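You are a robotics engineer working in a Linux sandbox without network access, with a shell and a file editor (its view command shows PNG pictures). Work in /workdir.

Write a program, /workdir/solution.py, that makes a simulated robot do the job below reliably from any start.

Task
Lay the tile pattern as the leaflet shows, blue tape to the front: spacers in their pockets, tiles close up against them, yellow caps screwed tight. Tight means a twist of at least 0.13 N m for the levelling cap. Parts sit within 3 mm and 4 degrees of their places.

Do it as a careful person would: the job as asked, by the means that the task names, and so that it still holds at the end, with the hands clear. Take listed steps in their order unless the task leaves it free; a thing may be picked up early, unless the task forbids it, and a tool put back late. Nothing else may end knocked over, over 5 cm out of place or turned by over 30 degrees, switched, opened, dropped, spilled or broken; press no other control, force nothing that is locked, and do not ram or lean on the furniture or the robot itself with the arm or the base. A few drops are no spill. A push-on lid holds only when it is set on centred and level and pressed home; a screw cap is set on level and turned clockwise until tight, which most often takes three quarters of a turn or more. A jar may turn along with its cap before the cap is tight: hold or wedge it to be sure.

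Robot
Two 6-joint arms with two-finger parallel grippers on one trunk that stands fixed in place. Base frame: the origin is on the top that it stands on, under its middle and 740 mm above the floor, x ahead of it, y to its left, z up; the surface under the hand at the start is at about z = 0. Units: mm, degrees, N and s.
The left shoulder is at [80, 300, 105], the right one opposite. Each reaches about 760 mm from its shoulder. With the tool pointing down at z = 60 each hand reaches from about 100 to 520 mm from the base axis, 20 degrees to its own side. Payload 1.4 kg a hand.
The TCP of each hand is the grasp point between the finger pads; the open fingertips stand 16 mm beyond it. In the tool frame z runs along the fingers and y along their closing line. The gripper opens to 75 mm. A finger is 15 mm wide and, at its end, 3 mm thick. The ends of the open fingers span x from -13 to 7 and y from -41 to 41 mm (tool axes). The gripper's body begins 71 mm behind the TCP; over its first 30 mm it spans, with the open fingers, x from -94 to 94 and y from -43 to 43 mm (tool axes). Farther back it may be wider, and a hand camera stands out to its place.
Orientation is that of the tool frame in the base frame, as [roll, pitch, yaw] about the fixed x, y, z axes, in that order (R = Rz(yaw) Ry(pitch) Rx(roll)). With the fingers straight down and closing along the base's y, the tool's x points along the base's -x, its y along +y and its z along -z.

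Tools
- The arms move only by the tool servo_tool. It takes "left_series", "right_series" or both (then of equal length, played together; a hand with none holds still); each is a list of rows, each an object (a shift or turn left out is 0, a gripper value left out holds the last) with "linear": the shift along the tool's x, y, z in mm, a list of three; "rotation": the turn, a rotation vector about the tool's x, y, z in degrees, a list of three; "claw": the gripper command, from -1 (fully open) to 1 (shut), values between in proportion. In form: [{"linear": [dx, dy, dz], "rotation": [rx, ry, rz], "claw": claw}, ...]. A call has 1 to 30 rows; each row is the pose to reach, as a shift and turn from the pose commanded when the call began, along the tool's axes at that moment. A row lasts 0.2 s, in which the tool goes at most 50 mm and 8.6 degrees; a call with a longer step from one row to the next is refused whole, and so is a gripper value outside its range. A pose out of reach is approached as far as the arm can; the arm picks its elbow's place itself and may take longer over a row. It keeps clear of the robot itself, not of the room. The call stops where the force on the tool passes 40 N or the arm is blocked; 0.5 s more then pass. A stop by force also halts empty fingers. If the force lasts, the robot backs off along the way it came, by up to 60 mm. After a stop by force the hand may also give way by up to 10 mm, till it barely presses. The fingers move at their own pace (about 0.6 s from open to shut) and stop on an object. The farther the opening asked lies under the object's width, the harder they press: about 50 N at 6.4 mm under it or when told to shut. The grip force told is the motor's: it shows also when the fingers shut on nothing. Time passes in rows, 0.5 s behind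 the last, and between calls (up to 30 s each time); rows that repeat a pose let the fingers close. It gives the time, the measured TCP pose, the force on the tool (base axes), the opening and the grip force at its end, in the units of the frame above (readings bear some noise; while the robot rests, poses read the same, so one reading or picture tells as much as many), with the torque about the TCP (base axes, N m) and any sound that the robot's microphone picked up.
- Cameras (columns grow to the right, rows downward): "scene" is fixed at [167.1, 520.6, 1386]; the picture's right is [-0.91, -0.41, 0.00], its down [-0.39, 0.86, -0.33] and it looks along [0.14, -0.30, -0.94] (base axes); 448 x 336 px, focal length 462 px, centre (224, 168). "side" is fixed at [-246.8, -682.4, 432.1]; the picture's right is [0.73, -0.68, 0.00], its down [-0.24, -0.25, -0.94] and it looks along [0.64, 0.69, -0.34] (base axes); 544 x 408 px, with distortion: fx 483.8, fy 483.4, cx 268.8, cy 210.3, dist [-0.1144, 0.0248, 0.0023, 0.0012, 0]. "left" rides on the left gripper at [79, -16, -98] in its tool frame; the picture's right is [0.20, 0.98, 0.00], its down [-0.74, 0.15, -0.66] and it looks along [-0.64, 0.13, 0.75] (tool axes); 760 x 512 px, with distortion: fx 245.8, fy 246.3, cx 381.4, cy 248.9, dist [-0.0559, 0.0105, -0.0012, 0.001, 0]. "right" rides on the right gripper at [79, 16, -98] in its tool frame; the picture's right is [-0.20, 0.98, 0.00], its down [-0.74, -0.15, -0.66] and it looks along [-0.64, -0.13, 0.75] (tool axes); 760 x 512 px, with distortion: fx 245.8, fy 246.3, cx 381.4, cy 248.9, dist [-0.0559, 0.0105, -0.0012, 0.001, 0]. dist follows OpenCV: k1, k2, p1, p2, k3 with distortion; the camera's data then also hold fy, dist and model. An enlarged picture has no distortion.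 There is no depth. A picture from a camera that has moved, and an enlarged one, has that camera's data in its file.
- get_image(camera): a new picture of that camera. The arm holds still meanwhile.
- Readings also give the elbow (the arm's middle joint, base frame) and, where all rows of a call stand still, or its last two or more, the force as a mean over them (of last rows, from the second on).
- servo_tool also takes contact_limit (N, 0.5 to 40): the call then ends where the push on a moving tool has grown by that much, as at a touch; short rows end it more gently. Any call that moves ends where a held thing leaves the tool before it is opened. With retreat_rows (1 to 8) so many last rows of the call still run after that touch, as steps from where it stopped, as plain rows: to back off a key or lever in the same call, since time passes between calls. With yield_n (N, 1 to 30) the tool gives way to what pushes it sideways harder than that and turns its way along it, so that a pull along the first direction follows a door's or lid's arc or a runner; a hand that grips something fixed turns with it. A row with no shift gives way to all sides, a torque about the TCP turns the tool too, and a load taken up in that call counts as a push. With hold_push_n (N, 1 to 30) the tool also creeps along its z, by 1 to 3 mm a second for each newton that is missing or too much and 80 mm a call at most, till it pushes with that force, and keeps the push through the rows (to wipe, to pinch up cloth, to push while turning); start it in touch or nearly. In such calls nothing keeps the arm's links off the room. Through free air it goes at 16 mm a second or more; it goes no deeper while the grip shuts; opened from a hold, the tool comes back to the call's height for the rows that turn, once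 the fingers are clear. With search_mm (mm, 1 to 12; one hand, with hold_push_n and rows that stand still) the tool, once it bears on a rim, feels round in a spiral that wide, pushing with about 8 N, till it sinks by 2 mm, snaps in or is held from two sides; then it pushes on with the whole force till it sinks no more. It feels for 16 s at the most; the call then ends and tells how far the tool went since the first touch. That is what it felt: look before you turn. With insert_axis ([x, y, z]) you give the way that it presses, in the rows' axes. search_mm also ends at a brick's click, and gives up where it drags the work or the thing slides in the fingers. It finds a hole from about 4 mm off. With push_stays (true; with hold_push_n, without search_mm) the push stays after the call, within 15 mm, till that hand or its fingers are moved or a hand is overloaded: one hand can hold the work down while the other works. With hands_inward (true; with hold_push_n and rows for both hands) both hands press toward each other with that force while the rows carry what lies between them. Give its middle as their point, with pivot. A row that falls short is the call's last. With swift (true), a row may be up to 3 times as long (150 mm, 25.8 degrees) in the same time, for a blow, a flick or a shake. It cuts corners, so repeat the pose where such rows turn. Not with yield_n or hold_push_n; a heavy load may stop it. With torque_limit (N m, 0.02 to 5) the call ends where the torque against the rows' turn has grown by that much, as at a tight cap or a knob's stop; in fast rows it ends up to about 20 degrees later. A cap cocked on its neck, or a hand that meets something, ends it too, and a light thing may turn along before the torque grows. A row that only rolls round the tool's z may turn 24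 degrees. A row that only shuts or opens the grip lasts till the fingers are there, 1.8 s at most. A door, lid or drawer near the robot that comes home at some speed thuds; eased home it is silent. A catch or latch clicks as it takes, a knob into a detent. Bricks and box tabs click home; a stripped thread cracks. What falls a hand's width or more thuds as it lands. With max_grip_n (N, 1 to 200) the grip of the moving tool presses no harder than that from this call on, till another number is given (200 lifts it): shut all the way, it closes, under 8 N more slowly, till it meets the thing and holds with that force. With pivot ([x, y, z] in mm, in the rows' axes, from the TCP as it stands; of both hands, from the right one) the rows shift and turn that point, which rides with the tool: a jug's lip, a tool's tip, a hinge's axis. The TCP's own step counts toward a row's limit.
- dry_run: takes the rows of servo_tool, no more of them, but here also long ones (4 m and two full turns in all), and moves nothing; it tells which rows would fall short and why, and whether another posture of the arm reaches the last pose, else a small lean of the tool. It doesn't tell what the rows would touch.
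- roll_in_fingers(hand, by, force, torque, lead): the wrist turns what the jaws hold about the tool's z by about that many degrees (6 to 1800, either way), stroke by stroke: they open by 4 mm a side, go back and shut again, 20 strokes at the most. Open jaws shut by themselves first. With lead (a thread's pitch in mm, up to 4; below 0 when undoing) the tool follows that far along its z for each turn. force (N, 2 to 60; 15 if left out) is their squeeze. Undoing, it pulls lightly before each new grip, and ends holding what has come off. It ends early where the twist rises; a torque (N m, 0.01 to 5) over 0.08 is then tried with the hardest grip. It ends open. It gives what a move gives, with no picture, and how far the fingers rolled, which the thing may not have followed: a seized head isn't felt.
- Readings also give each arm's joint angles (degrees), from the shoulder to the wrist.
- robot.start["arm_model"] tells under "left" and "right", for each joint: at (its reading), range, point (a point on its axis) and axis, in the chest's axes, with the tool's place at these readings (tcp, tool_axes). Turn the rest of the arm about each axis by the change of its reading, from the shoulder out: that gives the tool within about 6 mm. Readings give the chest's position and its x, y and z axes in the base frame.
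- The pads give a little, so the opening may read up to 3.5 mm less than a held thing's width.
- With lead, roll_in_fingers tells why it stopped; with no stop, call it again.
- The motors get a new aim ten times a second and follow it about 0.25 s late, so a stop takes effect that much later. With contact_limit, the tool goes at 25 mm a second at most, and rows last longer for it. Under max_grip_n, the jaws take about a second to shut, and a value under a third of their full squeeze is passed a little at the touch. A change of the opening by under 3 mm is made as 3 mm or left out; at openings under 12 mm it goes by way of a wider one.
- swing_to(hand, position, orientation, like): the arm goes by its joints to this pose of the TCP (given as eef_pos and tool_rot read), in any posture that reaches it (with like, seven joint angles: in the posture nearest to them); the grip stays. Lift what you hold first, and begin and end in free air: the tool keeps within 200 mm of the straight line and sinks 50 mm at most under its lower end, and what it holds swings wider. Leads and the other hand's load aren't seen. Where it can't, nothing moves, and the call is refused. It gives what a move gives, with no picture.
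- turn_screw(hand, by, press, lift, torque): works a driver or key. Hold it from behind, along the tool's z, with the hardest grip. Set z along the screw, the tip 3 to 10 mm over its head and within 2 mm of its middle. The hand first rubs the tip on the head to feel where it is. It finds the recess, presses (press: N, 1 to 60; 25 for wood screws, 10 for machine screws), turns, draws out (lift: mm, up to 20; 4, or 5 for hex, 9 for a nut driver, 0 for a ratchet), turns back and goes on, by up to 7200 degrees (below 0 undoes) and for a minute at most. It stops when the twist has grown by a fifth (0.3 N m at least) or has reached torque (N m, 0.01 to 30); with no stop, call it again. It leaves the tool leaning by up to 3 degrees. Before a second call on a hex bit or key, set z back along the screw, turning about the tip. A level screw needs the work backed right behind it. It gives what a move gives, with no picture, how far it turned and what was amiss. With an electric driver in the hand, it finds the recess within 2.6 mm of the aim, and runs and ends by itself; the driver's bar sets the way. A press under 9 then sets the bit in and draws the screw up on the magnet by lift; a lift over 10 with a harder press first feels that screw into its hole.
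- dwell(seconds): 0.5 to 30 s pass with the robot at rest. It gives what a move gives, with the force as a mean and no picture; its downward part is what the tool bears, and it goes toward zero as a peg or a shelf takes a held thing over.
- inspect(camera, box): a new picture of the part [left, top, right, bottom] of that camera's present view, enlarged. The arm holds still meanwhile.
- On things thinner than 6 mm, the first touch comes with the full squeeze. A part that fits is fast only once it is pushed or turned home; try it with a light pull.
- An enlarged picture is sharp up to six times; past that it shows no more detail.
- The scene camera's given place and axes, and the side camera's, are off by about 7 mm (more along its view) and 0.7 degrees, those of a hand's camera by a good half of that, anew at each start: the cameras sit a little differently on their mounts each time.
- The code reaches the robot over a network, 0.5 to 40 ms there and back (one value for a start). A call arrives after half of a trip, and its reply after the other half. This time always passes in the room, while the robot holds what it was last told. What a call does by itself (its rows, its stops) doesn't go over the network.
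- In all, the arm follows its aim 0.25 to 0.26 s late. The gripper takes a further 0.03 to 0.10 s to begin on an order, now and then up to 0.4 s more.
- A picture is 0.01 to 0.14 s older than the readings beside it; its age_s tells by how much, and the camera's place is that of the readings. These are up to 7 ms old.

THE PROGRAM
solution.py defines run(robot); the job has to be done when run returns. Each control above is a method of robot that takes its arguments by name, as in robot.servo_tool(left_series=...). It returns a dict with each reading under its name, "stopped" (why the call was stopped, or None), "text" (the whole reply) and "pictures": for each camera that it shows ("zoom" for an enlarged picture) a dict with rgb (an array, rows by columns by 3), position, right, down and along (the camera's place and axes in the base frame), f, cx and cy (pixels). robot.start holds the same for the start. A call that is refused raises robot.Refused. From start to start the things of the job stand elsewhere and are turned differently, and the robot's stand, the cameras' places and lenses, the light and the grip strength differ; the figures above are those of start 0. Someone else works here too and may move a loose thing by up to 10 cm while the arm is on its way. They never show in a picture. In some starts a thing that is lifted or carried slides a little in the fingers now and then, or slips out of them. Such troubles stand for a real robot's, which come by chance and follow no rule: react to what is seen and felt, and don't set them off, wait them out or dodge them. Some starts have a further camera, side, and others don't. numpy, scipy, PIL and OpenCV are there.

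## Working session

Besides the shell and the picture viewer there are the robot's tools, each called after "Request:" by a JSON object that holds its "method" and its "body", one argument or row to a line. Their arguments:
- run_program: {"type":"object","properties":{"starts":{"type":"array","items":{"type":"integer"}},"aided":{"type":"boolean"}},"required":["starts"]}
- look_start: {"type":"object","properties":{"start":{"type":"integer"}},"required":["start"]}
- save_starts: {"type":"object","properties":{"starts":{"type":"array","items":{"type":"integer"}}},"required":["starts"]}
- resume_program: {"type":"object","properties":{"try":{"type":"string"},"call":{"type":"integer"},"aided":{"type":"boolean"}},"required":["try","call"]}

Start 0 reads:
t: 0.0
left_eef_pos: [397.8, 296.8, 112.6]
left_tool_rot: [-179.8, -1.0, -179.9]
left_ft_force: [0.1, 0.2, 0.6]
left_ft_torque: [-0.01, -0.01, 0.0]
left_gripper_width: 74.9
left_grip_force: 0.1
left_joint angles: [0.4, 25.5, 0.0, 76.2, 79.2, 89.8, 0.5]
left_elbow: [194.1, 299.0, 343.0]
right_eef_pos: [398.0, -296.5, 119.7]
right_tool_rot: [179.7, -1.9, 179.9]
right_ft_force: [0.5, -1.0, 0.0]
right_ft_torque: [-0.01, -0.02, -0.01]
right_gripper_width: 74.9
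right_grip_force: 0.0
right_joint angles: [0.4, 26.6, 0.0, 73.2, 82.1, 89.7, 0.4]
right_elbow: [198.1, -299.1, 340.8]
chest position: [0.0, 0.1, 105.1]
chest axes: [[1.0, 0.0, 0.0], [0.0, 1.0, 0.0], [0.0, 0.0, 1.0]]
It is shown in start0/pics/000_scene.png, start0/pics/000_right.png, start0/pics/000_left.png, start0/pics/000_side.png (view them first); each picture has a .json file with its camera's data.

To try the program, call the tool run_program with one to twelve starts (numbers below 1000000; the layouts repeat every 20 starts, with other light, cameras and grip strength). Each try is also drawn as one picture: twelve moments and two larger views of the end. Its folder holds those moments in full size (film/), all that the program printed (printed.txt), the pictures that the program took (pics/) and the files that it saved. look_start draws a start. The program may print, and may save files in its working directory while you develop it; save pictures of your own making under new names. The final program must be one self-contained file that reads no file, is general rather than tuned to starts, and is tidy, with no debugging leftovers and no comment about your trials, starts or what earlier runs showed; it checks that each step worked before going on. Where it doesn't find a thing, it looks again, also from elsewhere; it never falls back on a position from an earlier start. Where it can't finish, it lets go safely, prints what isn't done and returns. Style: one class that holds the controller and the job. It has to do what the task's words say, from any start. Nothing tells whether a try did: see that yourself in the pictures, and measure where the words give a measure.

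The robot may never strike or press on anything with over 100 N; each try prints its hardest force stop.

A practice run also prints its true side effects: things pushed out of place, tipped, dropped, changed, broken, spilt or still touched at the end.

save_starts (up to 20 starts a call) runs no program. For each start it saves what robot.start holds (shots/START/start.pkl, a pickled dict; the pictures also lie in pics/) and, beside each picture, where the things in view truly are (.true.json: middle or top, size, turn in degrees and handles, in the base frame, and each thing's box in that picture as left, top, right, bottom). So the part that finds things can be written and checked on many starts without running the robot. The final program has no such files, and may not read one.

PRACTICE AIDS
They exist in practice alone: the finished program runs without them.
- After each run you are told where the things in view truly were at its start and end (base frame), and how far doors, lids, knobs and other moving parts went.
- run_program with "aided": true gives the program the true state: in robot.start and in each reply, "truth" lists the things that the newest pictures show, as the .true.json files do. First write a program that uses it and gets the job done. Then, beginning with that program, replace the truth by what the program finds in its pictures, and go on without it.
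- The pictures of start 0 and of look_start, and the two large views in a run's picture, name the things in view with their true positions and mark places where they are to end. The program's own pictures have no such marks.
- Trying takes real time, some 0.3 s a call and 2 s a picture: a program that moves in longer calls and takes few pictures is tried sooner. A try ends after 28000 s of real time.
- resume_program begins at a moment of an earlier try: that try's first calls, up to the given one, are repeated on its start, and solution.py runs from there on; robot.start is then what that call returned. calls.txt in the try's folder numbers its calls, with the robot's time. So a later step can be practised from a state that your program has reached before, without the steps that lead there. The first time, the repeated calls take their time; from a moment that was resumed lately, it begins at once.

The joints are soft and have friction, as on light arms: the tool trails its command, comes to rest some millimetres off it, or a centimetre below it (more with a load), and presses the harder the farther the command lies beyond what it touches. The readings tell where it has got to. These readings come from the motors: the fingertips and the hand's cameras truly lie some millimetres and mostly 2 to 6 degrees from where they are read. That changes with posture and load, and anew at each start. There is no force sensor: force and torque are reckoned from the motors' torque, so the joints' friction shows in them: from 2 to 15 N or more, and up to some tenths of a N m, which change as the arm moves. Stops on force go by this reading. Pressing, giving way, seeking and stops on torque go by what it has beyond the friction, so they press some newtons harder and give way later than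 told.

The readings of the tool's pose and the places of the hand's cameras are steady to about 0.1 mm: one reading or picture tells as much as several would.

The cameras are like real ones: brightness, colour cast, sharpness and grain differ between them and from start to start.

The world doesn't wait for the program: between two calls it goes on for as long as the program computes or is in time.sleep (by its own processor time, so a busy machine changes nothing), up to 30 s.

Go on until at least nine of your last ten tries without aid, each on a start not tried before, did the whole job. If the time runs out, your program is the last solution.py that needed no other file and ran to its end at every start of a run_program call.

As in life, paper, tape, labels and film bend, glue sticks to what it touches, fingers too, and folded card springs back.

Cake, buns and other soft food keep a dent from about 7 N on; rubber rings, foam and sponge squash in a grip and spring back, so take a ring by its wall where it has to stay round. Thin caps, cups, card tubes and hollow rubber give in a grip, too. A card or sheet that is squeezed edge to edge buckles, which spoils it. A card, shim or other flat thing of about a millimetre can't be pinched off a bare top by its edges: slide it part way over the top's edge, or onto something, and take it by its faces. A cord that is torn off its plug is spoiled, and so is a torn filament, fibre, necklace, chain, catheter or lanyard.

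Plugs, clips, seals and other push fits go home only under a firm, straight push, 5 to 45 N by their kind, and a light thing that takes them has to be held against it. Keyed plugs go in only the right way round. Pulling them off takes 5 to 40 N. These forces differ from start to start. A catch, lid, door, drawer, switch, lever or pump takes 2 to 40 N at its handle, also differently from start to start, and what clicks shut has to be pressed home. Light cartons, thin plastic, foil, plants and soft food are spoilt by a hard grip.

```bash
cd /workdir; ls -laR . | head -60; for f in start0/pics/*.json; do echo $f; cat $f; echo; done; nproc; free -g; python3 -c "import cv2, scipy, numpy; print(cv2.__version__, scipy.__version__, numpy.__version__)"
```

```text
.:
total 16
drwxr-xr-x  4 agent agent 4096 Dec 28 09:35 .
drwxr-xr-x 22 root  root  4096 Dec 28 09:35 ..
drwxr-xr-x  2 agent agent 4096 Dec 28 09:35 pics
drwxr-xr-x  3 agent agent 4096 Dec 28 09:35 start0

./pics:
total 8
drwxr-xr-x 2 agent agent 4096 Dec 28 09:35 .
drwxr-xr-x 4 agent agent 4096 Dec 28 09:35 ..

./start0:
total 12
drwxr-xr-x 3 agent agent 4096 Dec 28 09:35 .
drwxr-xr-x 4 agent agent 4096 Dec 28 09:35 ..
drwxr-xr-x 2 agent agent 4096 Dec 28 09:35 pics

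./start0/pics:
total 1684
drwxr-xr-x 2 agent agent   4096 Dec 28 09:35 .
drwxr-xr-x 3 agent agent   4096 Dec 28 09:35 ..
-rw-r--r-- 1 agent agent    272 Jan  1  1970 000_left.json
-rw-r--r-- 1 agent agent 528275 Jan  1  1970 000_left.png
-rw-r--r-- 1 agent agent    276 Jan  1  1970 000_right.json
-rw-r--r-- 1 agent agent 550185 Jan  1  1970 000_right.png
-rw-r--r-- 1 agent agent    193 Jan  1  1970 000_scene.json
-rw-r--r-- 1 agent agent 240753 Jan  1  1970 000_scene.png
-rw-r--r-- 1 agent agent    273 Jan  1  1970 000_side.json
-rw-r--r-- 1 agent agent 375203 Jan  1  1970 000_side.png
start0/pics/000_left.json
{"position": [321.8, 281.1, 212.9], "right": [-0.2041, 0.979, 0.0014], "down": [0.7492, 0.1552, 0.6439], "along": [0.6301, 0.1325, -0.7651], "f": 245.8, "cx": 381.4, "cy": 248.9, "fy": 246.3, "dist": [-0.0559, 0.0105, -0.0012, 0.001, 0], "model": "radial", "age_s": 0.026}
start0/pics/000_right.json
{"position": [322.2, -281.4, 219.9], "right": [0.2049, 0.9788, -0.0013], "down": [0.7596, -0.1583, 0.6308], "along": [0.6172, -0.1303, -0.7759], "f": 245.8, "cx": 381.4, "cy": 248.9, "fy": 246.3, "dist": [-0.0559, 0.0105, -0.0012, 0.001, 0], "model": "radial", "age_s": 0.033}
start0/pics/000_scene.json
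{"position": [167.1, 520.6, 1386.0], "right": [-0.91, -0.4146, 0.0], "down": [-0.3917, 0.8597, -0.328], "along": [0.136, -0.2985, -0.9447], "f": 461.6, "cx": 224.0, "cy": 168.0, "age_s": 0.024}
start0/pics/000_side.json
{"position": [-246.8, -682.4, 432.1], "right": [0.7316, -0.6817, 0.0], "down": [-0.2352, -0.2524, -0.9386], "along": [0.6398, 0.6867, -0.345], "f": 483.8, "cx": 268.8, "cy": 210.3, "fy": 483.4, "dist": [-0.1144, 0.0248, 0.0023, 0.0012, 0], "model": "radial", "age_s": 0.02}
2
               total        used        free      shared  buff/cache   available
Mem:               3           0           3           0           0           3
Swap:              0           0           0
4.12.0 1.16.1 2.3.5
```

View /workdir/start0/pics/000_scene.png

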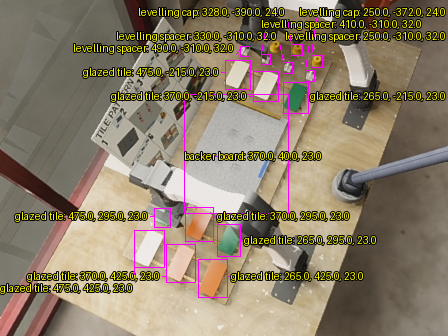

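View /workdir/start0/pics/000_right.png

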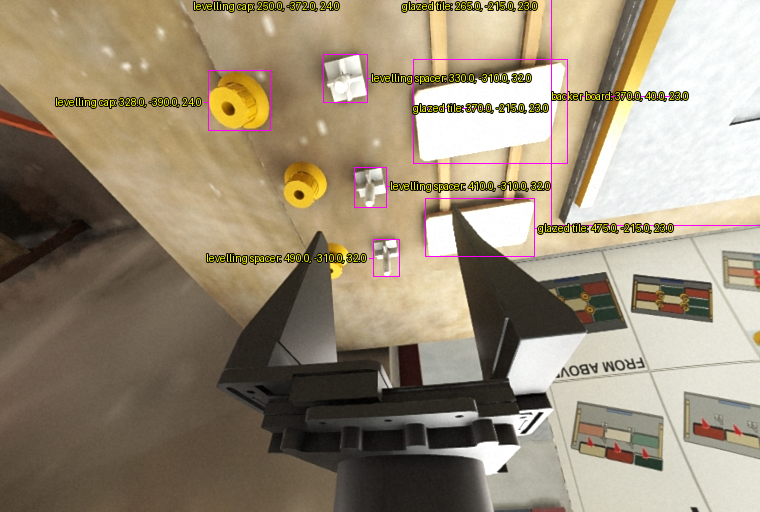

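View /workdir/start0/pics/000_left.png

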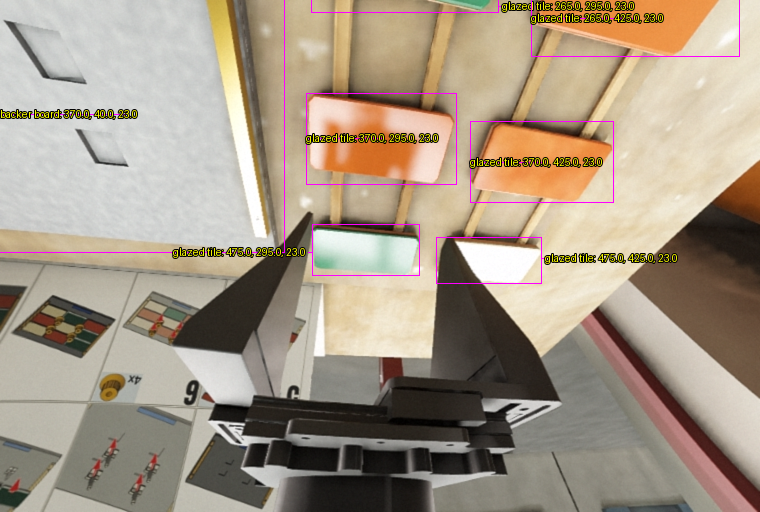

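View /workdir/start0/pics/000_side.png

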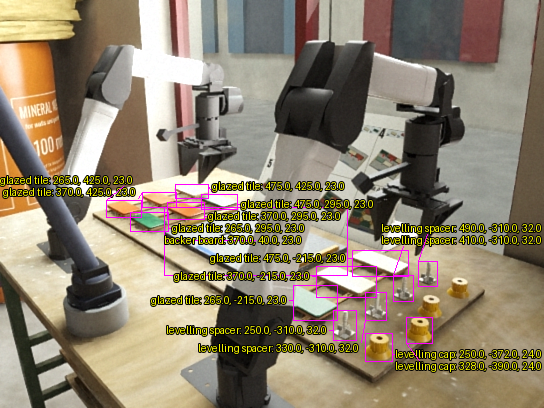

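Request:
{"method": "save_starts", "body": {
  "starts": [0,1,2,3,4,5,6,7,8,9,10,11,12,13,14,15,16,17,18,19]
}}

```text
shots/0: start.pkl, pics/000_scene.true.json, pics/000_right.true.json, pics/000_left.true.json, pics/000_side.true.json
shots/1: start.pkl, pics/000_scene.true.json, pics/000_right.true.json, pics/000_left.true.json, pics/000_side.true.json
shots/2: start.pkl, pics/000_scene.true.json, pics/000_right.true.json, pics/000_left.true.json, pics/000_side.true.json
shots/3: start.pkl, pics/000_scene.true.json, pics/000_right.true.json, pics/000_left.true.json, pics/000_side.true.json
shots/4: start.pkl, pics/000_scene.true.json, pics/000_right.true.json, pics/000_left.true.json, pics/000_side.true.json
shots/5: start.pkl, pics/000_scene.true.json, pics/000_right.true.json, pics/000_left.true.json, pics/000_side.true.json
shots/6: start.pkl, pics/000_scene.true.json, pics/000_right.true.json, pics/000_left.true.json, pics/000_side.true.json
shots/7: start.pkl, pics/000_scene.true.json, pics/000_right.true.json, pics/000_left.true.json, pics/000_side.true.json
shots/8: start.pkl, pics/000_scene.true.json, pics/000_right.true.json, pics/000_left.true.json, pics/000_side.true.json
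shots/9: start.pkl, pics/000_scene.true.json, pics/000_right.true.json, pics/000_left.true.json, pics/000_side.true.json
shots/10: start.pkl, pics/000_scene.true.json, pics/000_right.true.json, pics/000_left.true.json, pics/000_side.true.json
shots/11: start.pkl, pics/000_scene.true.json, pics/000_right.true.json, pics/000_left.true.json, pics/000_side.true.json
shots/12: start.pkl, pics/000_scene.true.json, pics/000_right.true.json, pics/000_left.true.json, pics/000_side.true.json
shots/13: start.pkl, pics/000_scene.true.json, pics/000_right.true.json, pics/000_left.true.json, pics/000_side.true.json
shots/14: start.pkl, pics/000_scene.true.json, pics/000_right.true.json, pics/000_left.true.json, pics/000_side.true.json
shots/15: start.pkl, pics/000_scene.true.json, pics/000_right.true.json, pics/000_left.true.json, pics/000_side.true.json
shots/16: start.pkl, pics/000_scene.true.json, pics/000_right.true.json, pics/000_left.true.json, pics/000_side.true.json
shots/17: start.pkl, pics/000_scene.true.json, pics/000_right.true.json, pics/000_left.true.json, pics/000_side.true.json
shots/18: start.pkl, pics/000_scene.true.json, pics/000_right.true.json, pics/000_left.true.json, pics/000_side.true.json
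shots/19: start.pkl, pics/000_scene.true.json, pics/000_right.true.json, pics/000_left.true.json, pics/000_side.true.json
```

```bash
cd /workdir; ls -R shots | head -40
```

```text
shots:
0
1
10
11
12
13
14
15
16
17
18
19
2
3
4
5
6
7
8
9

shots/0:
pics
start.pkl

shots/0/pics:
000_left.json
000_left.png
000_left.true.json
000_right.json
000_right.png
000_right.true.json
000_scene.json
000_scene.png
000_scene.true.json
000_side.json
000_side.png
000_side.true.json
```

```bash
cd /workdir; cat shots/0/pics/000_scene.true.json; echo; python3 -c "
import pickle
d=pickle.load(open('shots/0/start.pkl','rb'))
for k,v in d.items():
    if k=='pictures':
        for c,p in v.items(): print(c,{a:(b if a!='rgb' else b.shape) for a,b in p.items()})
    else: print(k,':',v)
"
```

```text
{"time_s": 0.0, "things": [{"name": "backer board", "centre": [370.0, 40.0, 23.0], "size": [336.0, 230.0, 22.0], "yaw": -90.0, "tilt": 0, "foot_top_z": [12.0, 34.0], "box": [184, 94, 288, 213]}, {"name": "glazed tile", "centre": [370.0, 425.0, 23.0], "size": [100.0, 50.0, 9.0], "yaw": -90.0, "tilt": 0, "foot_top_z": [18.0, 27.0], "box": [166, 244, 195, 282]}, {"name": "glazed tile", "centre": [265.0, 295.0, 23.0], "size": [100.0, 50.0, 9.0], "yaw": -90.0, "tilt": 0, "foot_top_z": [18.0, 27.0], "box": [217, 224, 240, 256]}, {"name": "glazed tile", "centre": [370.0, -215.0, 23.0], "size": [100.0, 50.0, 9.0], "yaw": -90.0, "tilt": 0, "foot_top_z": [18.0, 27.0], "box": [253, 71, 278, 101]}, {"name": "glazed tile", "centre": [475.0, 295.0, 23.0], "size": [100.0, 50.0, 9.0], "yaw": -90.0, "tilt": 0, "foot_top_z": [18.0, 27.0], "box": [154, 208, 170, 227]}, {"name": "glazed tile", "centre": [475.0, -215.0, 23.0], "size": [100.0, 50.0, 9.0], "yaw": -90.0, "tilt": 0, "foot_top_z": [18.0, 27.0], "box": [225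, 60, 250, 89]}, {"name": "glazed tile", "centre": [265.0, 425.0, 23.0], "size": [100.0, 50.0, 9.0], "yaw": -90.0, "tilt": 0, "foot_top_z": [18.0, 27.0], "box": [198, 259, 227, 297]}, {"name": "glazed tile", "centre": [265.0, -215.0, 23.0], "size": [100.0, 50.0, 9.0], "yaw": -90.0, "tilt": 0, "foot_top_z": [18.0, 27.0], "box": [283, 82, 308, 113]}, {"name": "glazed tile", "centre": [370.0, 295.0, 23.0], "size": [100.0, 50.0, 9.0], "yaw": -90.0, "tilt": 0, "foot_top_z": [18.0, 27.0], "box": [185, 207, 213, 241]}, {"name": "glazed tile", "centre": [475.0, 425.0, 23.0], "size": [100.0, 50.0, 9.0], "yaw": -90.0, "tilt": 0, "foot_top_z": [18.0, 27.0], "box": [134, 230, 164, 267]}, {"name": "levelling spacer", "centre": [250.0, -310.0, 32.0], "size": [24.0, 24.0, 40.0], "yaw": -90.0, "tilt": 0, "foot_top_z": [12.0, 52.0], "box": [305, 70, 314, 81]}, {"name": "levelling spacer", "centre": [330.0, -310.0, 32.0], "size": [24.0, 24.0, 40.0], "yaw": -90.0, "tilt": 0, "foot_top_z": [12.0, 52.0], "box": [283, 62, 292, 73]}, {"name": "levelling spacer", "centre": [410.0, -310.0, 32.0], "size": [24.0, 24.0, 40.0], "yaw": -90.0, "tilt": 0, "foot_top_z": [12.0, 52.0], "box": [261, 54, 270, 64]}, {"name": "levelling spacer", "centre": [490.0, -310.0, 32.0], "size": [24.0, 24.0, 40.0], "yaw": -90.0, "tilt": 0, "foot_top_z": [12.0, 52.0], "box": [240, 46, 249, 56]}, {"name": "levelling cap", "centre": [250.0, -372.0, 24.0], "size": [38.0, 38.0, 24.0], "yaw": -90.0, "tilt": 0, "foot_top_z": [12.0, 36.0], "box": [311, 55, 322, 67]}, {"name": "levelling cap", "centre": [328.0, -390.0, 24.0], "size": [38.0, 38.0, 24.0], "yaw": -78.0, "tilt": 0, "foot_top_z": [12.0, 36.0], "box": [291, 44, 302, 55]}]}
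stopped : None
text : t: 0.0
left_eef_pos: [397.8, 296.8, 112.6]
left_tool_rot: [-179.8, -1.0, -179.9]
left_ft_force: [0.1, 0.2, 0.6]
left_ft_torque: [-0.01, -0.01, 0.0]
left_gripper_width: 74.9
left_grip_force: 0.1
left_joint angles: [0.4, 25.5, 0.0, 76.2, 79.2, 89.8, 0.5]
left_elbow: [194.1, 299.0, 343.0]
right_eef_pos: [398.0, -296.5, 119.7]
right_tool_rot: [179.7, -1.9, 179.9]
right_ft_force: [0.5, -1.0, 0.0]
right_ft_torque: [-0.01, -0.02, -0.01]
right_gripper_width: 74.9
right_grip_force: 0.0
right_joint angles: [0.4, 26.6, 0.0, 73.2, 82.1, 89.7, 0.4]
right_elbow: [198.1, -299.1, 340.8]
chest position: [0.0, 0.1, 105.1]
chest axes: [[1.0, 0.0, 0.0], [0.0, 1.0, 0.0], [0.0, 0.0, 1.0]]
t : 0.0
left_eef_pos : [397.8, 296.8, 112.6]
left_tool_rot : [-179.8, -1.0, -179.9]
left_ft_force : [0.1, 0.2, 0.6]
left_ft_torque : [-0.01, -0.01, 0.0]
left_gripper_width : 74.9
left_grip_force : 0.1
left_joint angles : [0.4, 25.5, 0.0, 76.2, 79.2, 89.8, 0.5]
left_elbow : [194.1, 299.0, 343.0]
right_eef_pos : [398.0, -296.5, 119.7]
right_tool_rot : [179.7, -1.9, 179.9]
right_ft_force : [0.5, -1.0, 0.0]
right_ft_torque : [-0.01, -0.02, -0.01]
right_gripper_width : 74.9
right_grip_force : 0.0
right_joint angles : [0.4, 26.6, 0.0, 73.2, 82.1, 89.7, 0.4]
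right_elbow : [198.1, -299.1, 340.8]
chest position : [0.0, 0.1, 105.1]
chest axes : [[1.0, 0.0, 0.0], [0.0, 1.0, 0.0], [0.0, 0.0, 1.0]]
scene {'position': array([ 167.1,  520.6, 1386. ]), 'right': array([-0.91  , -0.4146,  0.    ]), 'down': array([-0.3917,  0.8597, -0.328 ]), 'along': array([ 0.136 , -0.2985, -0.9447]), 'f': 461.6, 'cx': 224.0, 'cy': 168.0, 'age_s': 0.024, 'rgb': (336, 448, 3)}
right {'position': array([ 322.2, -281.4,  219.9]), 'right': array([ 0.2049,  0.9788, -0.0013]), 'down': array([ 0.7596, -0.1583,  0.6308]), 'along': array([ 0.6172, -0.1303, -0.7759]), 'f': 245.8, 'cx': 381.4, 'cy': 248.9, 'fy': 246.3, 'dist': array([-0.0559,  0.0105, -0.0012,  0.001 ,  0.    ]), 'model': 'radial', 'age_s': 0.033, 'rgb': (512, 760, 3)}
left {'position': array([321.8, 281.1, 212.9]), 'right': array([-0.2041,  0.979 ,  0.0014]), 'down': array([0.7492, 0.1552, 0.6439]), 'along': array([ 0.6301,  0.1325, -0.7651]), 'f': 245.8, 'cx': 381.4, 'cy': 248.9, 'fy': 246.3, 'dist': array([-0.0559,  0.0105, -0.0012,  0.001 ,  0.    ]), 'model': 'radial', 'age_s': 0.026, 'rgb': (512, 760, 3)}
side {'position': array([-246.8, -682.4,  432.1]), 'right': array([ 0.7316, -0.6817,  0.    ]), 'down': array([-0.2352, -0.2524, -0.9386]), 'along': array([ 0.6398,  0.6867, -0.345 ]), 'f': 483.8, 'cx': 268.8, 'cy': 210.3, 'fy': 483.4, 'dist': array([-0.1144,  0.0248,  0.0023,  0.0012,  0.    ]), 'model': 'radial', 'age_s': 0.02, 'rgb': (408, 544, 3)}
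arm_model : {'left': {'at': [0.39, 25.52, 0.0, 76.22, 79.23, 89.82, 0.51], 'range': [[-148.0, 173.0], [-88.0, 118.0], [0.0, 0.0], [2.0, 175.0], [-88.0, 88.0], [2.0, 178.0], [-118.0, 118.0]], 'point': [[60.0, 300.0, -40.9], [80.0, 299.8, 0.0], [80.0, 299.8, 0.0], [193.7, 299.1, 238.3], [445.8, 297.4, 247.2], [484.1, 297.1, 172.5], [444.0, 297.3, 137.9]], 'axis': [[0.0, 0.0, -1.0], [0.0068, 1.0, 0.0], [0.0, 0.0, 0.0], [0.0068, 1.0, 0.0], [0.0068, 1.0, 0.0], [0.9998, -0.0068, -0.0168], [0.0168, 0.0031, 0.9999]], 'slides': [False, False, False, False, False, False, False], 'tcp': [397.8, 296.8, 7.7], 'tool_axes': [[-0.9999, -0.0022, 0.0168], [-0.0022, 1.0, -0.003], [-0.0168, -0.0031, -0.9999]]}, 'right': {'at': [0.39, 26.64, 0.0, 73.19, 82.09, 89.71, 0.45], 'range': [[-148.0, 173.0], [-88.0, 118.0], [0.0, 0.0], [2.0, 175.0], [-88.0, 88.0], [2.0, 178.0], [-118.0, 118.0]], 'point': [[60.0, -300.0, -40.9], [80.0, -299.8, 0.0], [80.0, -299.8, 0.0], [198.4, -299.0, 236.0], [450.0, -297.3, 253.3], [487.0, -297.1, 178.0], [446.3, -297.2, 144.1]], 'axis': [[0.0, 0.0, 1.0], [-0.0068, 1.0, 0.0], [0.0, 0.0, 0.0], [-0.0068, 1.0, 0.0], [-0.0068, 1.0, 0.0], [-0.9994, -0.0068, 0.0336], [-0.0336, 0.0049, -0.9994]], 'slides': [False, False, False, False, False, False, False], 'tcp': [398.0, -296.5, 14.6], 'tool_axes': [[-0.9994, 0.001, 0.0336], [0.0012, 1.0, 0.0049], [-0.0336, 0.0049, -0.9994]]}}
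```

```bash
cd /workdir; mkdir -p tmp; python3 -c "
import cv2,numpy as np
ims=[cv2.imread(f'shots/{i}/pics/000_scene.png') for i in range(20)]
print([i.shape for i in ims])
ims=[cv2.resize(i,(448,336)) for i in ims]
for k in range(2):
    sub=ims[k*10:k*10+10]+[np.zeros_like(ims[0])]*2
    cv2.imwrite(f'tmp/scenes{k}.png',np.vstack([np.hstack(sub[r*4:r*4+4]) for r in range(3)]))
"
```

```text
[(336, 448, 3), (336, 448, 3), (336, 448, 3), (336, 448, 3), (336, 448, 3), (336, 448, 3), (336, 448, 3), (336, 448, 3), (336, 448, 3), (336, 448, 3), (336, 448, 3), (336, 448, 3), (336, 448, 3), (336, 448, 3), (336, 448, 3), (336, 448, 3), (336, 448, 3), (336, 448, 3), (336, 448, 3), (336, 448, 3)]
```

View /workdir/tmp/scenes0.png

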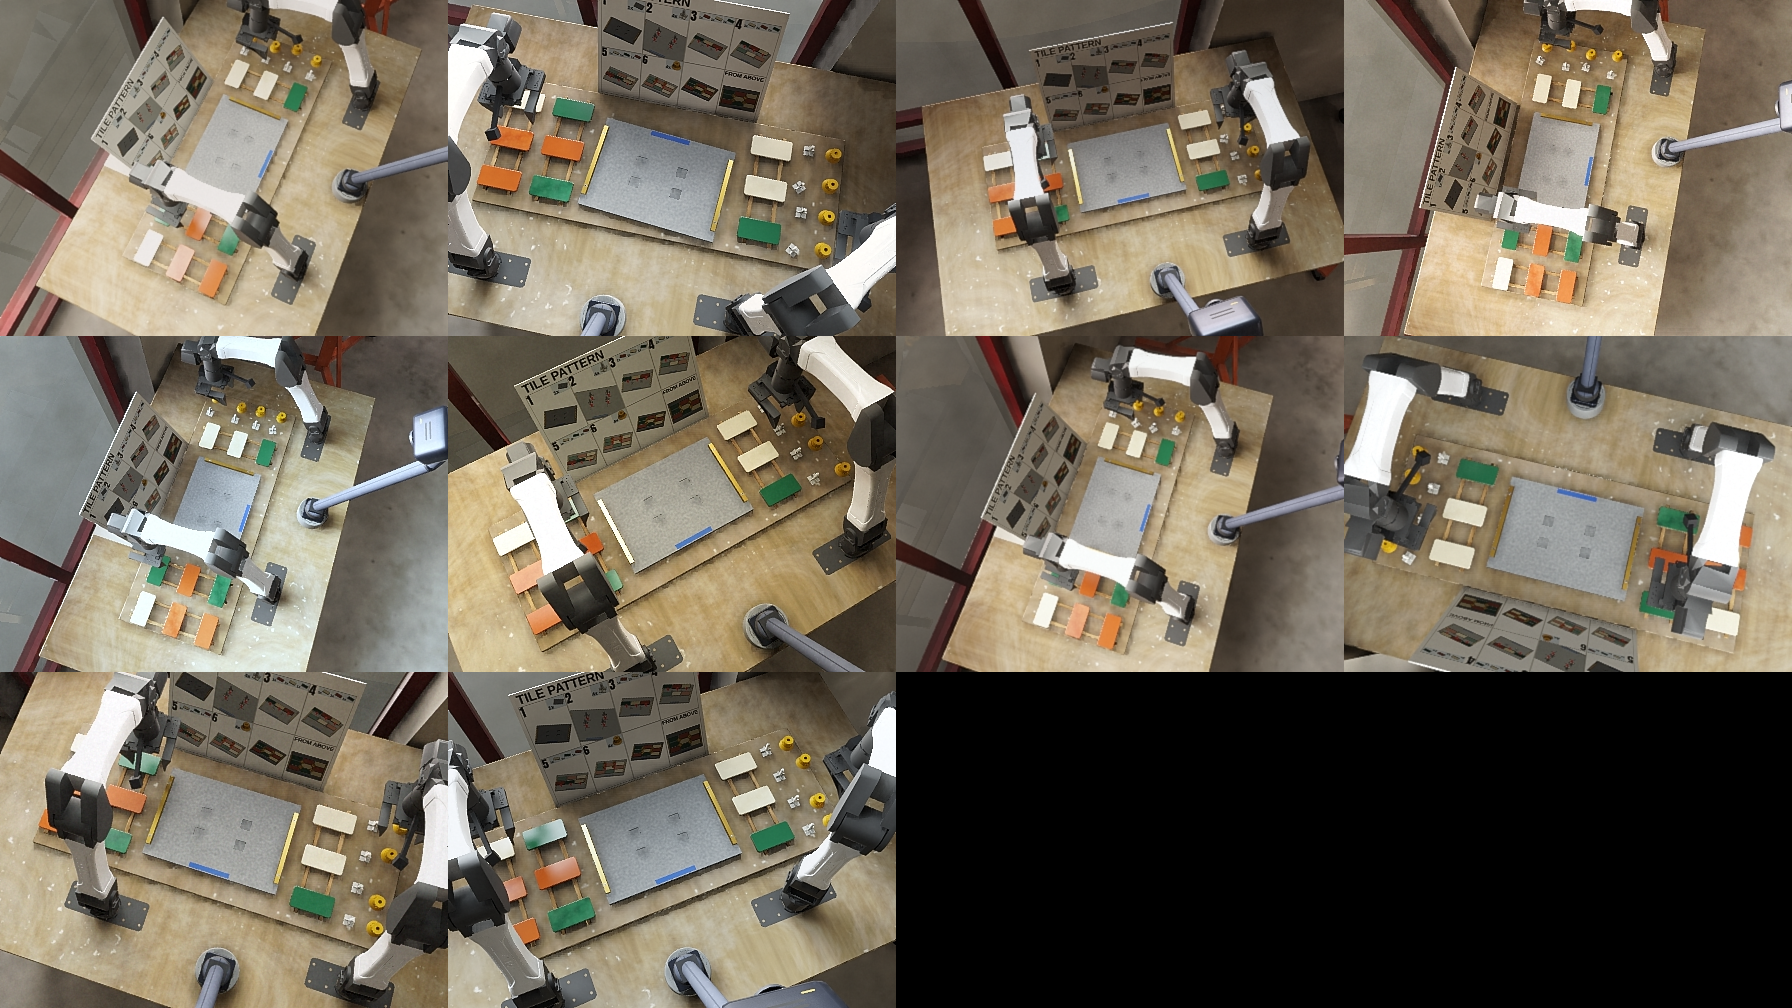

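View /workdir/tmp/scenes1.png

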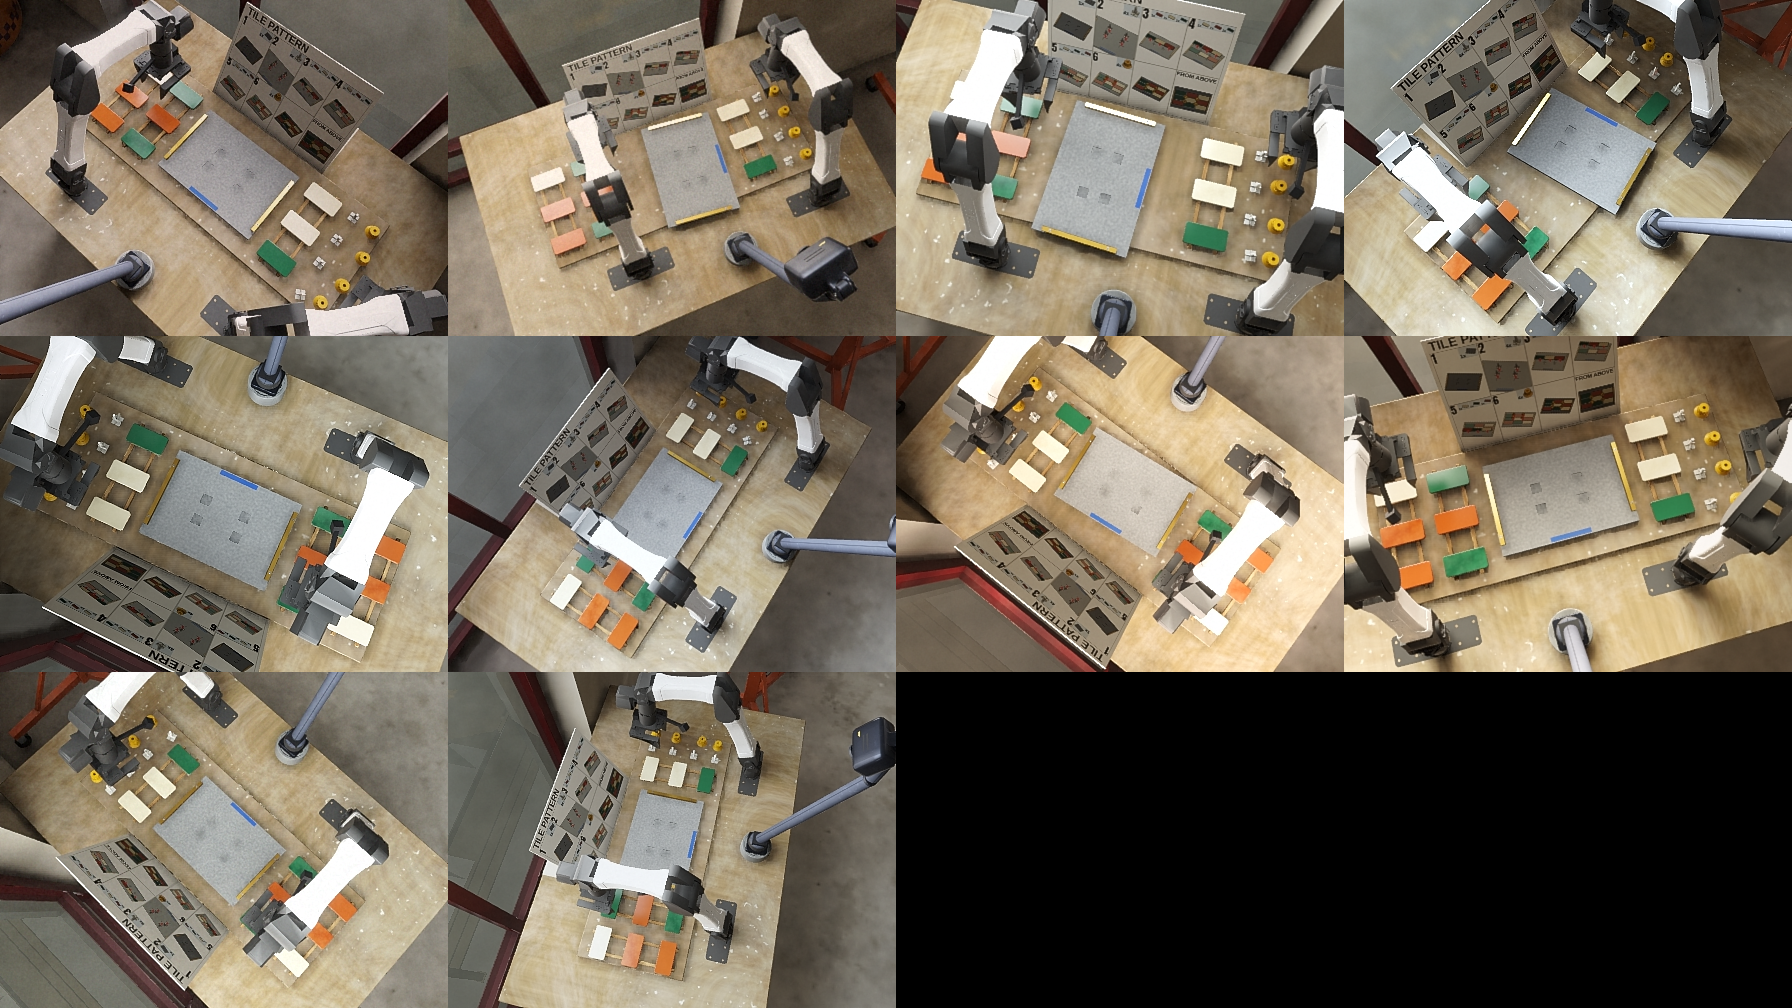

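```bash
cd /workdir; python3 -c "
import json,glob,pickle
for i in range(20):
    th={}
    for f in glob.glob(f'shots/{i}/pics/*.true.json'):
        for t in json.load(open(f))['things']:
            th[(t['name'],tuple(t['centre']))]=t
    d=pickle.load(open(f'shots/{i}/start.pkl','rb'))
    print('==',i,d['left_eef_pos'],d['right_eef_pos'],d['chest position'],list(d['pictures']))
    by={}
    for (n,c),t in sorted(th.items()):
        by.setdefault((n,tuple(t['size'])),[]).append('(%d,%d,%d|%d)'%(*c,t['yaw']))
    for k,v in by.items(): print('  ',k,' '.join(v))
"
```

```text
== 0 [397.8, 296.8, 112.6] [398.0, -296.5, 119.7] [0.0, 0.1, 105.1] ['scene', 'right', 'left', 'side']
   ('backer board', (336.0, 230.0, 22.0)) (370,40,23|-90)
   ('glazed tile', (100.0, 50.0, 9.0)) (265,-215,23|-90) (265,295,23|-90) (265,425,23|-90) (370,-215,23|-90) (370,295,23|-90) (370,425,23|-90) (475,-215,23|-90) (475,295,23|-90) (475,425,23|-90)
   ('levelling cap', (38.0, 38.0, 24.0)) (250,-372,24|-90) (328,-390,24|-78)
   ('levelling spacer', (24.0, 24.0, 40.0)) (250,-310,32|-90) (330,-310,32|-90) (410,-310,32|-90) (490,-310,32|-90)
== 1 [398.5, 296.1, 112.1] [216.5, -512.3, 118.3] [-0.1, 0.2, 104.9] ['scene', 'right', 'left', 'side']
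   ('backer board', (336.0, 230.0, 22.0)) (344,-53,23|85)
   ('glazed tile', (100.0, 50.0, 9.0)) (265,-315,23|-90) (265,195,23|-90) (265,325,23|-90) (370,-315,23|-90) (370,195,23|-90) (370,325,23|-90) (475,-315,23|-90) (475,195,23|-90) (475,325,23|-90)
   ('levelling cap', (38.0, 38.0, 24.0)) (250,-472,24|-90) (330,-472,24|-90)
   ('levelling spacer', (24.0, 24.0, 40.0)) (236,-401,32|-32) (330,-410,32|-90) (392,-397,32|-136) (490,-410,32|-90)
== 2 [397.6, 295.9, 129.9] [397.7, -297.2, 125.8] [-0.0, -0.1, 105.2] ['scene', 'right', 'left', 'side']
   ('backer board', (336.0, 230.0, 22.0)) (370,40,23|-90)
   ('glazed tile', (100.0, 50.0, 9.0)) (265,-215,23|-90) (265,295,23|-90) (265,425,23|-90) (370,-215,23|-90) (370,295,23|-90) (370,425,23|-90) (475,-215,23|-90) (475,295,23|-90) (475,425,23|-90)
   ('levelling cap', (38.0, 38.0, 24.0)) (250,-372,24|-90) (330,-372,24|-90)
   ('levelling spacer', (24.0, 24.0, 40.0)) (250,-310,32|-90) (330,-310,32|-90) (393,-293,32|-109) (490,-310,32|-90)
== 3 [396.8, 296.5, 114.9] [395.6, -297.0, 122.1] [0.1, 0.0, 105.0] ['scene', 'right', 'left', 'side']
   ('backer board', (336.0, 230.0, 22.0)) (357,119,23|-89)
   ('glazed tile', (100.0, 50.0, 9.0)) (247,503,23|-89) (249,373,23|-89) (254,-137,23|-89) (352,504,23|-89) (354,374,23|-89) (359,-136,23|-89) (457,505,23|-89) (459,375,23|-89) (464,-135,23|-89)
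   ('levelling cap', (38.0, 38.0, 24.0)) (229,-306,24|138) (321,-293,24|-89)
   ('levelling spacer', (24.0, 24.0, 40.0)) (240,-232,32|-89) (330,-243,32|172) (400,-230,32|-89) (493,-235,32|-23)
== 4 [398.8, 296.6, 109.0] [399.5, -296.6, 116.6] [0.1, 0.0, 105.2] ['scene', 'right', 'left', 'side']
   ('backer board', (336.0, 230.0, 22.0)) (320,90,23|-90)
   ('glazed tile', (100.0, 50.0, 9.0)) (215,-165,23|-90) (215,345,23|-90) (215,475,23|-90) (320,-165,23|-90) (320,345,23|-90) (320,475,23|-90) (425,-165,23|-90) (425,345,23|-90) (425,475,23|-90)
   ('levelling cap', (38.0, 38.0, 24.0)) (200,-322,24|-90) (280,-322,24|-90)
   ('levelling spacer', (24.0, 24.0, 40.0)) (216,-261,32|22) (280,-260,32|-90) (360,-260,32|-90) (456,-260,32|170)
== 5 [398.3, 296.1, 111.8] [398.6, -297.2, 118.7] [0.0, -0.1, 105.1] ['scene', 'right', 'left', 'side']
   ('backer board', (336.0, 230.0, 22.0)) (370,40,23|-90)
   ('glazed tile', (100.0, 50.0, 9.0)) (265,-215,23|-90) (265,295,23|-90) (265,425,23|-90) (370,-215,23|-90) (370,295,23|-90) (370,425,23|-90) (475,-215,23|-90) (475,295,23|-90) (475,425,23|-90)
   ('levelling cap', (38.0, 38.0, 24.0)) (235,-391,24|-148) (330,-372,24|-90)
   ('levelling spacer', (24.0, 24.0, 40.0)) (250,-310,32|-90) (330,-310,32|-90) (410,-310,32|-90) (490,-310,32|-90)
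== 6 [398.2, 296.6, 112.2] [399.4, -296.8, 118.9] [-0.0, -0.1, 104.8] ['scene', 'right', 'left', 'side']
   ('backer board', (336.0, 230.0, 22.0)) (370,40,23|-90)
   ('glazed tile', (100.0, 50.0, 9.0)) (265,-215,23|-90) (265,295,23|-90) (265,425,23|-90) (370,-215,23|-90) (370,295,23|-90) (370,425,23|-90) (475,-215,23|-90) (475,295,23|-90) (475,425,23|-90)
   ('levelling cap', (38.0, 38.0, 24.0)) (250,-372,24|-90) (330,-372,24|-90)
   ('levelling spacer', (24.0, 24.0, 40.0)) (250,-310,32|-90) (331,-296,32|140) (398,-297,32|-126) (490,-310,32|-90)
== 7 [397.4, 296.2, 111.6] [398.7, -297.5, 118.7] [0.1, 0.1, 104.9] ['scene', 'right', 'left', 'side']
   ('backer board', (336.0, 230.0, 22.0)) (370,40,23|-90)
   ('glazed tile', (100.0, 50.0, 9.0)) (265,-215,23|-90) (265,295,23|-90) (265,425,23|-90) (370,-215,23|-90) (370,295,23|-90) (370,425,23|-90) (475,-215,23|-90) (475,295,23|-90) (475,425,23|-90)
   ('levelling cap', (38.0, 38.0, 24.0)) (250,-372,24|-90) (313,-371,24|-135)
   ('levelling spacer', (24.0, 24.0, 40.0)) (250,-310,32|-90) (330,-310,32|-90) (410,-310,32|-90) (509,-315,32|74)
== 8 [397.1, 295.8, 113.0] [397.6, -296.2, 120.3] [-0.0, 0.1, 105.1] ['scene', 'right', 'left', 'side']
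   ('backer board', (336.0, 230.0, 22.0)) (320,90,23|-90)
   ('glazed tile', (100.0, 50.0, 9.0)) (215,-165,23|-90) (215,345,23|-90) (215,475,23|-90) (320,-165,23|-90) (320,345,23|-90) (320,475,23|-90) (425,-165,23|-90) (425,345,23|-90) (425,475,23|-90)
   ('levelling cap', (38.0, 38.0, 24.0)) (200,-322,24|-90) (261,-313,24|31)
   ('levelling spacer', (24.0, 24.0, 40.0)) (200,-260,32|-90) (280,-260,32|-90) (360,-260,32|-90) (440,-260,32|-90)
== 9 [399.1, 296.8, 111.1] [206.6, -517.4, 118.3] [0.1, -0.1, 105.1] ['scene', 'right', 'left', 'side']
   ('backer board', (336.0, 230.0, 22.0)) (320,-60,23|-90)
   ('glazed tile', (100.0, 50.0, 9.0)) (215,-315,23|-90) (215,195,23|-90) (215,325,23|-90) (320,-315,23|-90) (320,195,23|-90) (320,325,23|-90) (425,-315,23|-90) (425,195,23|-90) (425,325,23|-90)
   ('levelling cap', (38.0, 38.0, 24.0)) (200,-472,24|-90) (261,-468,24|85)
   ('levelling spacer', (24.0, 24.0, 40.0)) (200,-410,32|-90) (280,-410,32|-90) (360,-410,32|-90) (440,-410,32|-90)
== 10 [398.8, 296.9, 108.5] [238.7, -495.4, 117.9] [-0.0, 0.0, 105.1] ['scene', 'right', 'left', 'side']
   ('backer board', (336.0, 230.0, 22.0)) (370,-10,23|-90)
   ('glazed tile', (100.0, 50.0, 9.0)) (265,-265,23|-90) (265,245,23|-90) (265,375,23|-90) (370,-265,23|-90) (370,245,23|-90) (370,375,23|-90) (475,-265,23|-90) (475,245,23|-90) (475,375,23|-90)
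   ('levelling cap', (38.0, 38.0, 24.0)) (250,-422,24|-90) (321,-440,24|45)
   ('levelling spacer', (24.0, 24.0, 40.0)) (233,-369,32|121) (330,-360,32|-90) (410,-360,32|-90) (490,-360,32|-90)
== 11 [397.4, 296.3, 111.0] [399.2, -296.9, 117.9] [-0.0, -0.1, 104.8] ['scene', 'right', 'left', 'side']
   ('backer board', (336.0, 230.0, 22.0)) (296,46,23|-6)
   ('glazed tile', (100.0, 50.0, 9.0)) (215,-165,23|-90) (215,345,23|-90) (215,475,23|-90) (320,-165,23|-90) (320,345,23|-90) (320,475,23|-90) (425,-165,23|-90) (425,345,23|-90) (425,475,23|-90)
   ('levelling cap', (38.0, 38.0, 24.0)) (200,-322,24|-90) (280,-322,24|-90)
   ('levelling spacer', (24.0, 24.0, 40.0)) (200,-260,32|-90) (287,-268,32|8) (377,-256,32|-177) (440,-260,32|-90)
== 12 [397.8, 296.2, 113.9] [397.1, -296.5, 120.9] [-0.1, 0.1, 105.0] ['scene', 'right', 'left', 'side']
   ('backer board', (336.0, 230.0, 22.0)) (298,108,23|-3)
   ('glazed tile', (100.0, 50.0, 9.0)) (215,-165,23|-90) (215,345,23|-90) (215,475,23|-90) (320,-165,23|-90) (320,345,23|-90) (320,475,23|-90) (425,-165,23|-90) (425,345,23|-90) (425,475,23|-90)
   ('levelling cap', (38.0, 38.0, 24.0)) (200,-322,24|-90) (280,-322,24|-90)
   ('levelling spacer', (24.0, 24.0, 40.0)) (198,-275,32|-84) (280,-260,32|-90) (360,-260,32|-90) (440,-260,32|-90)
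== 13 [399.2, 296.7, 111.2] [398.4, -296.5, 119.1] [-0.2, 0.1, 105.1] ['scene', 'right', 'left', 'side']
   ('backer board', (336.0, 230.0, 22.0)) (289,-45,23|10)
   ('glazed tile', (100.0, 50.0, 9.0)) (215,-265,23|-90) (215,245,23|-90) (215,375,23|-90) (320,-265,23|-90) (320,245,23|-90) (320,375,23|-90) (425,-265,23|-90) (425,245,23|-90) (425,375,23|-90)
   ('levelling cap', (38.0, 38.0, 24.0)) (184,-429,24|152) (280,-422,24|-90)
   ('levelling spacer', (24.0, 24.0, 40.0)) (200,-360,32|-90) (280,-360,32|-90) (360,-360,32|-90) (454,-363,32|8)
== 14 [397.9, 296.7, 112.4] [398.8, -296.7, 119.3] [0.1, 0.2, 105.1] ['scene', 'right', 'left', 'side']
   ('backer board', (336.0, 230.0, 22.0)) (370,40,23|-90)
   ('glazed tile', (100.0, 50.0, 9.0)) (265,-215,23|-90) (265,295,23|-90) (265,425,23|-90) (370,-215,23|-90) (370,295,23|-90) (370,425,23|-90) (475,-215,23|-90) (475,295,23|-90) (475,425,23|-90)
   ('levelling cap', (38.0, 38.0, 24.0)) (264,-390,24|67) (330,-372,24|-90)
   ('levelling spacer', (24.0, 24.0, 40.0)) (250,-310,32|-90) (330,-310,32|-90) (410,-310,32|-90) (490,-310,32|-90)
== 15 [398.8, 296.6, 124.1] [396.9, -296.7, 125.7] [0.0, 0.0, 105.0] ['scene', 'right', 'left', 'side']
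   ('backer board', (336.0, 230.0, 22.0)) (370,90,23|-90)
   ('glazed tile', (100.0, 50.0, 9.0)) (265,-165,23|-90) (265,345,23|-90) (265,475,23|-90) (370,-165,23|-90) (370,345,23|-90) (370,475,23|-90) (475,-165,23|-90) (475,345,23|-90) (475,475,23|-90)
   ('levelling cap', (38.0, 38.0, 24.0)) (250,-322,24|-90) (330,-322,24|-90)
   ('levelling spacer', (24.0, 24.0, 40.0)) (266,-251,32|-44) (330,-260,32|-90) (410,-260,32|-90) (490,-260,32|-90)
== 16 [399.2, 296.8, 112.1] [398.0, -296.9, 119.1] [0.1, 0.0, 105.1] ['scene', 'right', 'left', 'side']
   ('backer board', (336.0, 230.0, 22.0)) (340,33,23|96)
   ('glazed tile', (100.0, 50.0, 9.0)) (265,-215,23|-90) (265,295,23|-90) (265,425,23|-90) (370,-215,23|-90) (370,295,23|-90) (370,425,23|-90) (475,-215,23|-90) (475,295,23|-90) (475,425,23|-90)
   ('levelling cap', (38.0, 38.0, 24.0)) (250,-372,24|-90) (330,-372,24|-90)
   ('levelling spacer', (24.0, 24.0, 40.0)) (250,-310,32|-90) (330,-310,32|-90) (410,-310,32|-90) (510,-319,32|-96)
== 17 [398.1, 296.4, 118.3] [208.5, -517.5, 118.5] [0.0, -0.1, 105.1] ['scene', 'right', 'left', 'side']
   ('backer board', (336.0, 230.0, 22.0)) (320,-60,23|-90)
   ('glazed tile', (100.0, 50.0, 9.0)) (215,-315,23|-90) (215,195,23|-90) (215,325,23|-90) (320,-315,23|-90) (320,195,23|-90) (320,325,23|-90) (425,-315,23|-90) (425,195,23|-90) (425,325,23|-90)
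   ('levelling cap', (38.0, 38.0, 24.0)) (193,-479,24|-72) (280,-472,24|-90)
   ('levelling spacer', (24.0, 24.0, 40.0)) (200,-410,32|-90) (280,-410,32|-90) (360,-410,32|-90) (440,-410,32|-90)
== 18 [399.1, 296.3, 126.3] [397.0, -296.2, 127.4] [0.1, 0.0, 104.9] ['scene', 'right', 'left', 'side']
   ('backer board', (336.0, 230.0, 22.0)) (370,40,23|-90)
   ('glazed tile', (100.0, 50.0, 9.0)) (265,-215,23|-90) (265,295,23|-90) (265,425,23|-90) (370,-215,23|-90) (370,295,23|-90) (370,425,23|-90) (475,-215,23|-90) (475,295,23|-90) (475,425,23|-90)
   ('levelling cap', (38.0, 38.0, 24.0)) (245,-381,24|171) (330,-372,24|-90)
   ('levelling spacer', (24.0, 24.0, 40.0)) (236,-298,32|106) (330,-310,32|-90) (410,-310,32|-90) (490,-310,32|-90)
== 19 [398.0, 296.6, 113.1] [398.3, -297.0, 120.4] [0.1, 0.1, 104.9] ['scene', 'right', 'left', 'side']
   ('backer board', (336.0, 230.0, 22.0)) (320,40,23|-90)
   ('glazed tile', (100.0, 50.0, 9.0)) (215,-215,23|-90) (215,295,23|-90) (215,425,23|-90) (320,-215,23|-90) (320,295,23|-90) (320,425,23|-90) (425,-215,23|-90) (425,295,23|-90) (425,425,23|-90)
   ('levelling cap', (38.0, 38.0, 24.0)) (200,-372,24|-90) (261,-377,24|5)
   ('levelling spacer', (24.0, 24.0, 40.0)) (200,-310,32|-90) (280,-310,32|-90) (360,-310,32|-90) (440,-310,32|-90)
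```

Request:
{"method": "look_start", "body": {
  "start": 12
}}

```text
t: 0.0
left_eef_pos: [397.8, 296.2, 113.9]
left_tool_rot: [-179.7, -1.0, 180.0]
left_ft_force: [-0.4, -0.5, 0.0]
left_ft_torque: [-0.01, 0.02, 0.02]
left_gripper_width: 74.9
left_grip_force: 0.1
left_joint angles: [0.4, 25.6, 0.0, 75.9, 79.5, 89.7, 0.4]
left_elbow: [193.9, 298.9, 342.9]
right_eef_pos: [397.1, -296.5, 120.9]
right_tool_rot: [179.8, -2.0, 179.2]
right_ft_force: [-0.4, -0.1, -0.2]
right_ft_torque: [0.01, 0.0, -0.01]
right_gripper_width: 74.9
right_grip_force: 0.1
right_joint angles: [0.3, 26.5, 0.0, 73.1, 82.4, 89.8, 1.1]
right_elbow: [198.1, -298.9, 340.9]
chest position: [-0.1, 0.1, 105.0]
chest axes: [[1.0, 0.0, 0.0], [0.0, 1.0, 0.0], [0.0, 0.0, 1.0]]
pictures: runs/002_start12/pics/000_scene.png, runs/002_start12/pics/000_right.png, runs/002_start12/pics/000_left.png, runs/002_start12/pics/000_side.png
```

```bash
cd /workdir; cat > solution.py <<'EOF'
import numpy as np, pickle, cv2
from scipy.spatial.transform import Rotation as Rot
def run(robot):
    s=robot.start
    print([m for m in dir(robot) if not m.startswith('_')])
    p=s['pictures']['scene']
    def proj(p,X):
        d=np.array(X)-p['position']
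        return np.array([p['cx']+p['f']*d@p['right']/(d@p['along']),p['cy']+p['f']*d@p['down']/(d@p['along'])])
    for t in s['truth']: print(t)
    for box in ([150,0,350,130],[150,0,250,75],[240,0,340,75],[150,50,250,125],[240,55,340,130]):
        r=robot.inspect(camera='scene',box=box)
        print(r['text']); print({k:(v if k!='rgb' else v.shape) for k,v in r['pictures']['zoom'].items()})
    r=robot.get_image(camera='right'); print(r['text'], r.keys())
    r=robot.inspect(camera='left',box=[0,250,300,512]); print(r['text'])
    print({k:(v if k!='rgb' else v.shape) for k,v in r['pictures']['zoom'].items()})
    r=robot.servo_tool(right_series=[{'linear':[0,0,-20]},{'linear':[0,0,-40]}]); print(r['text'], list(r['pictures']))
EOF
```

```text
(no output)
```

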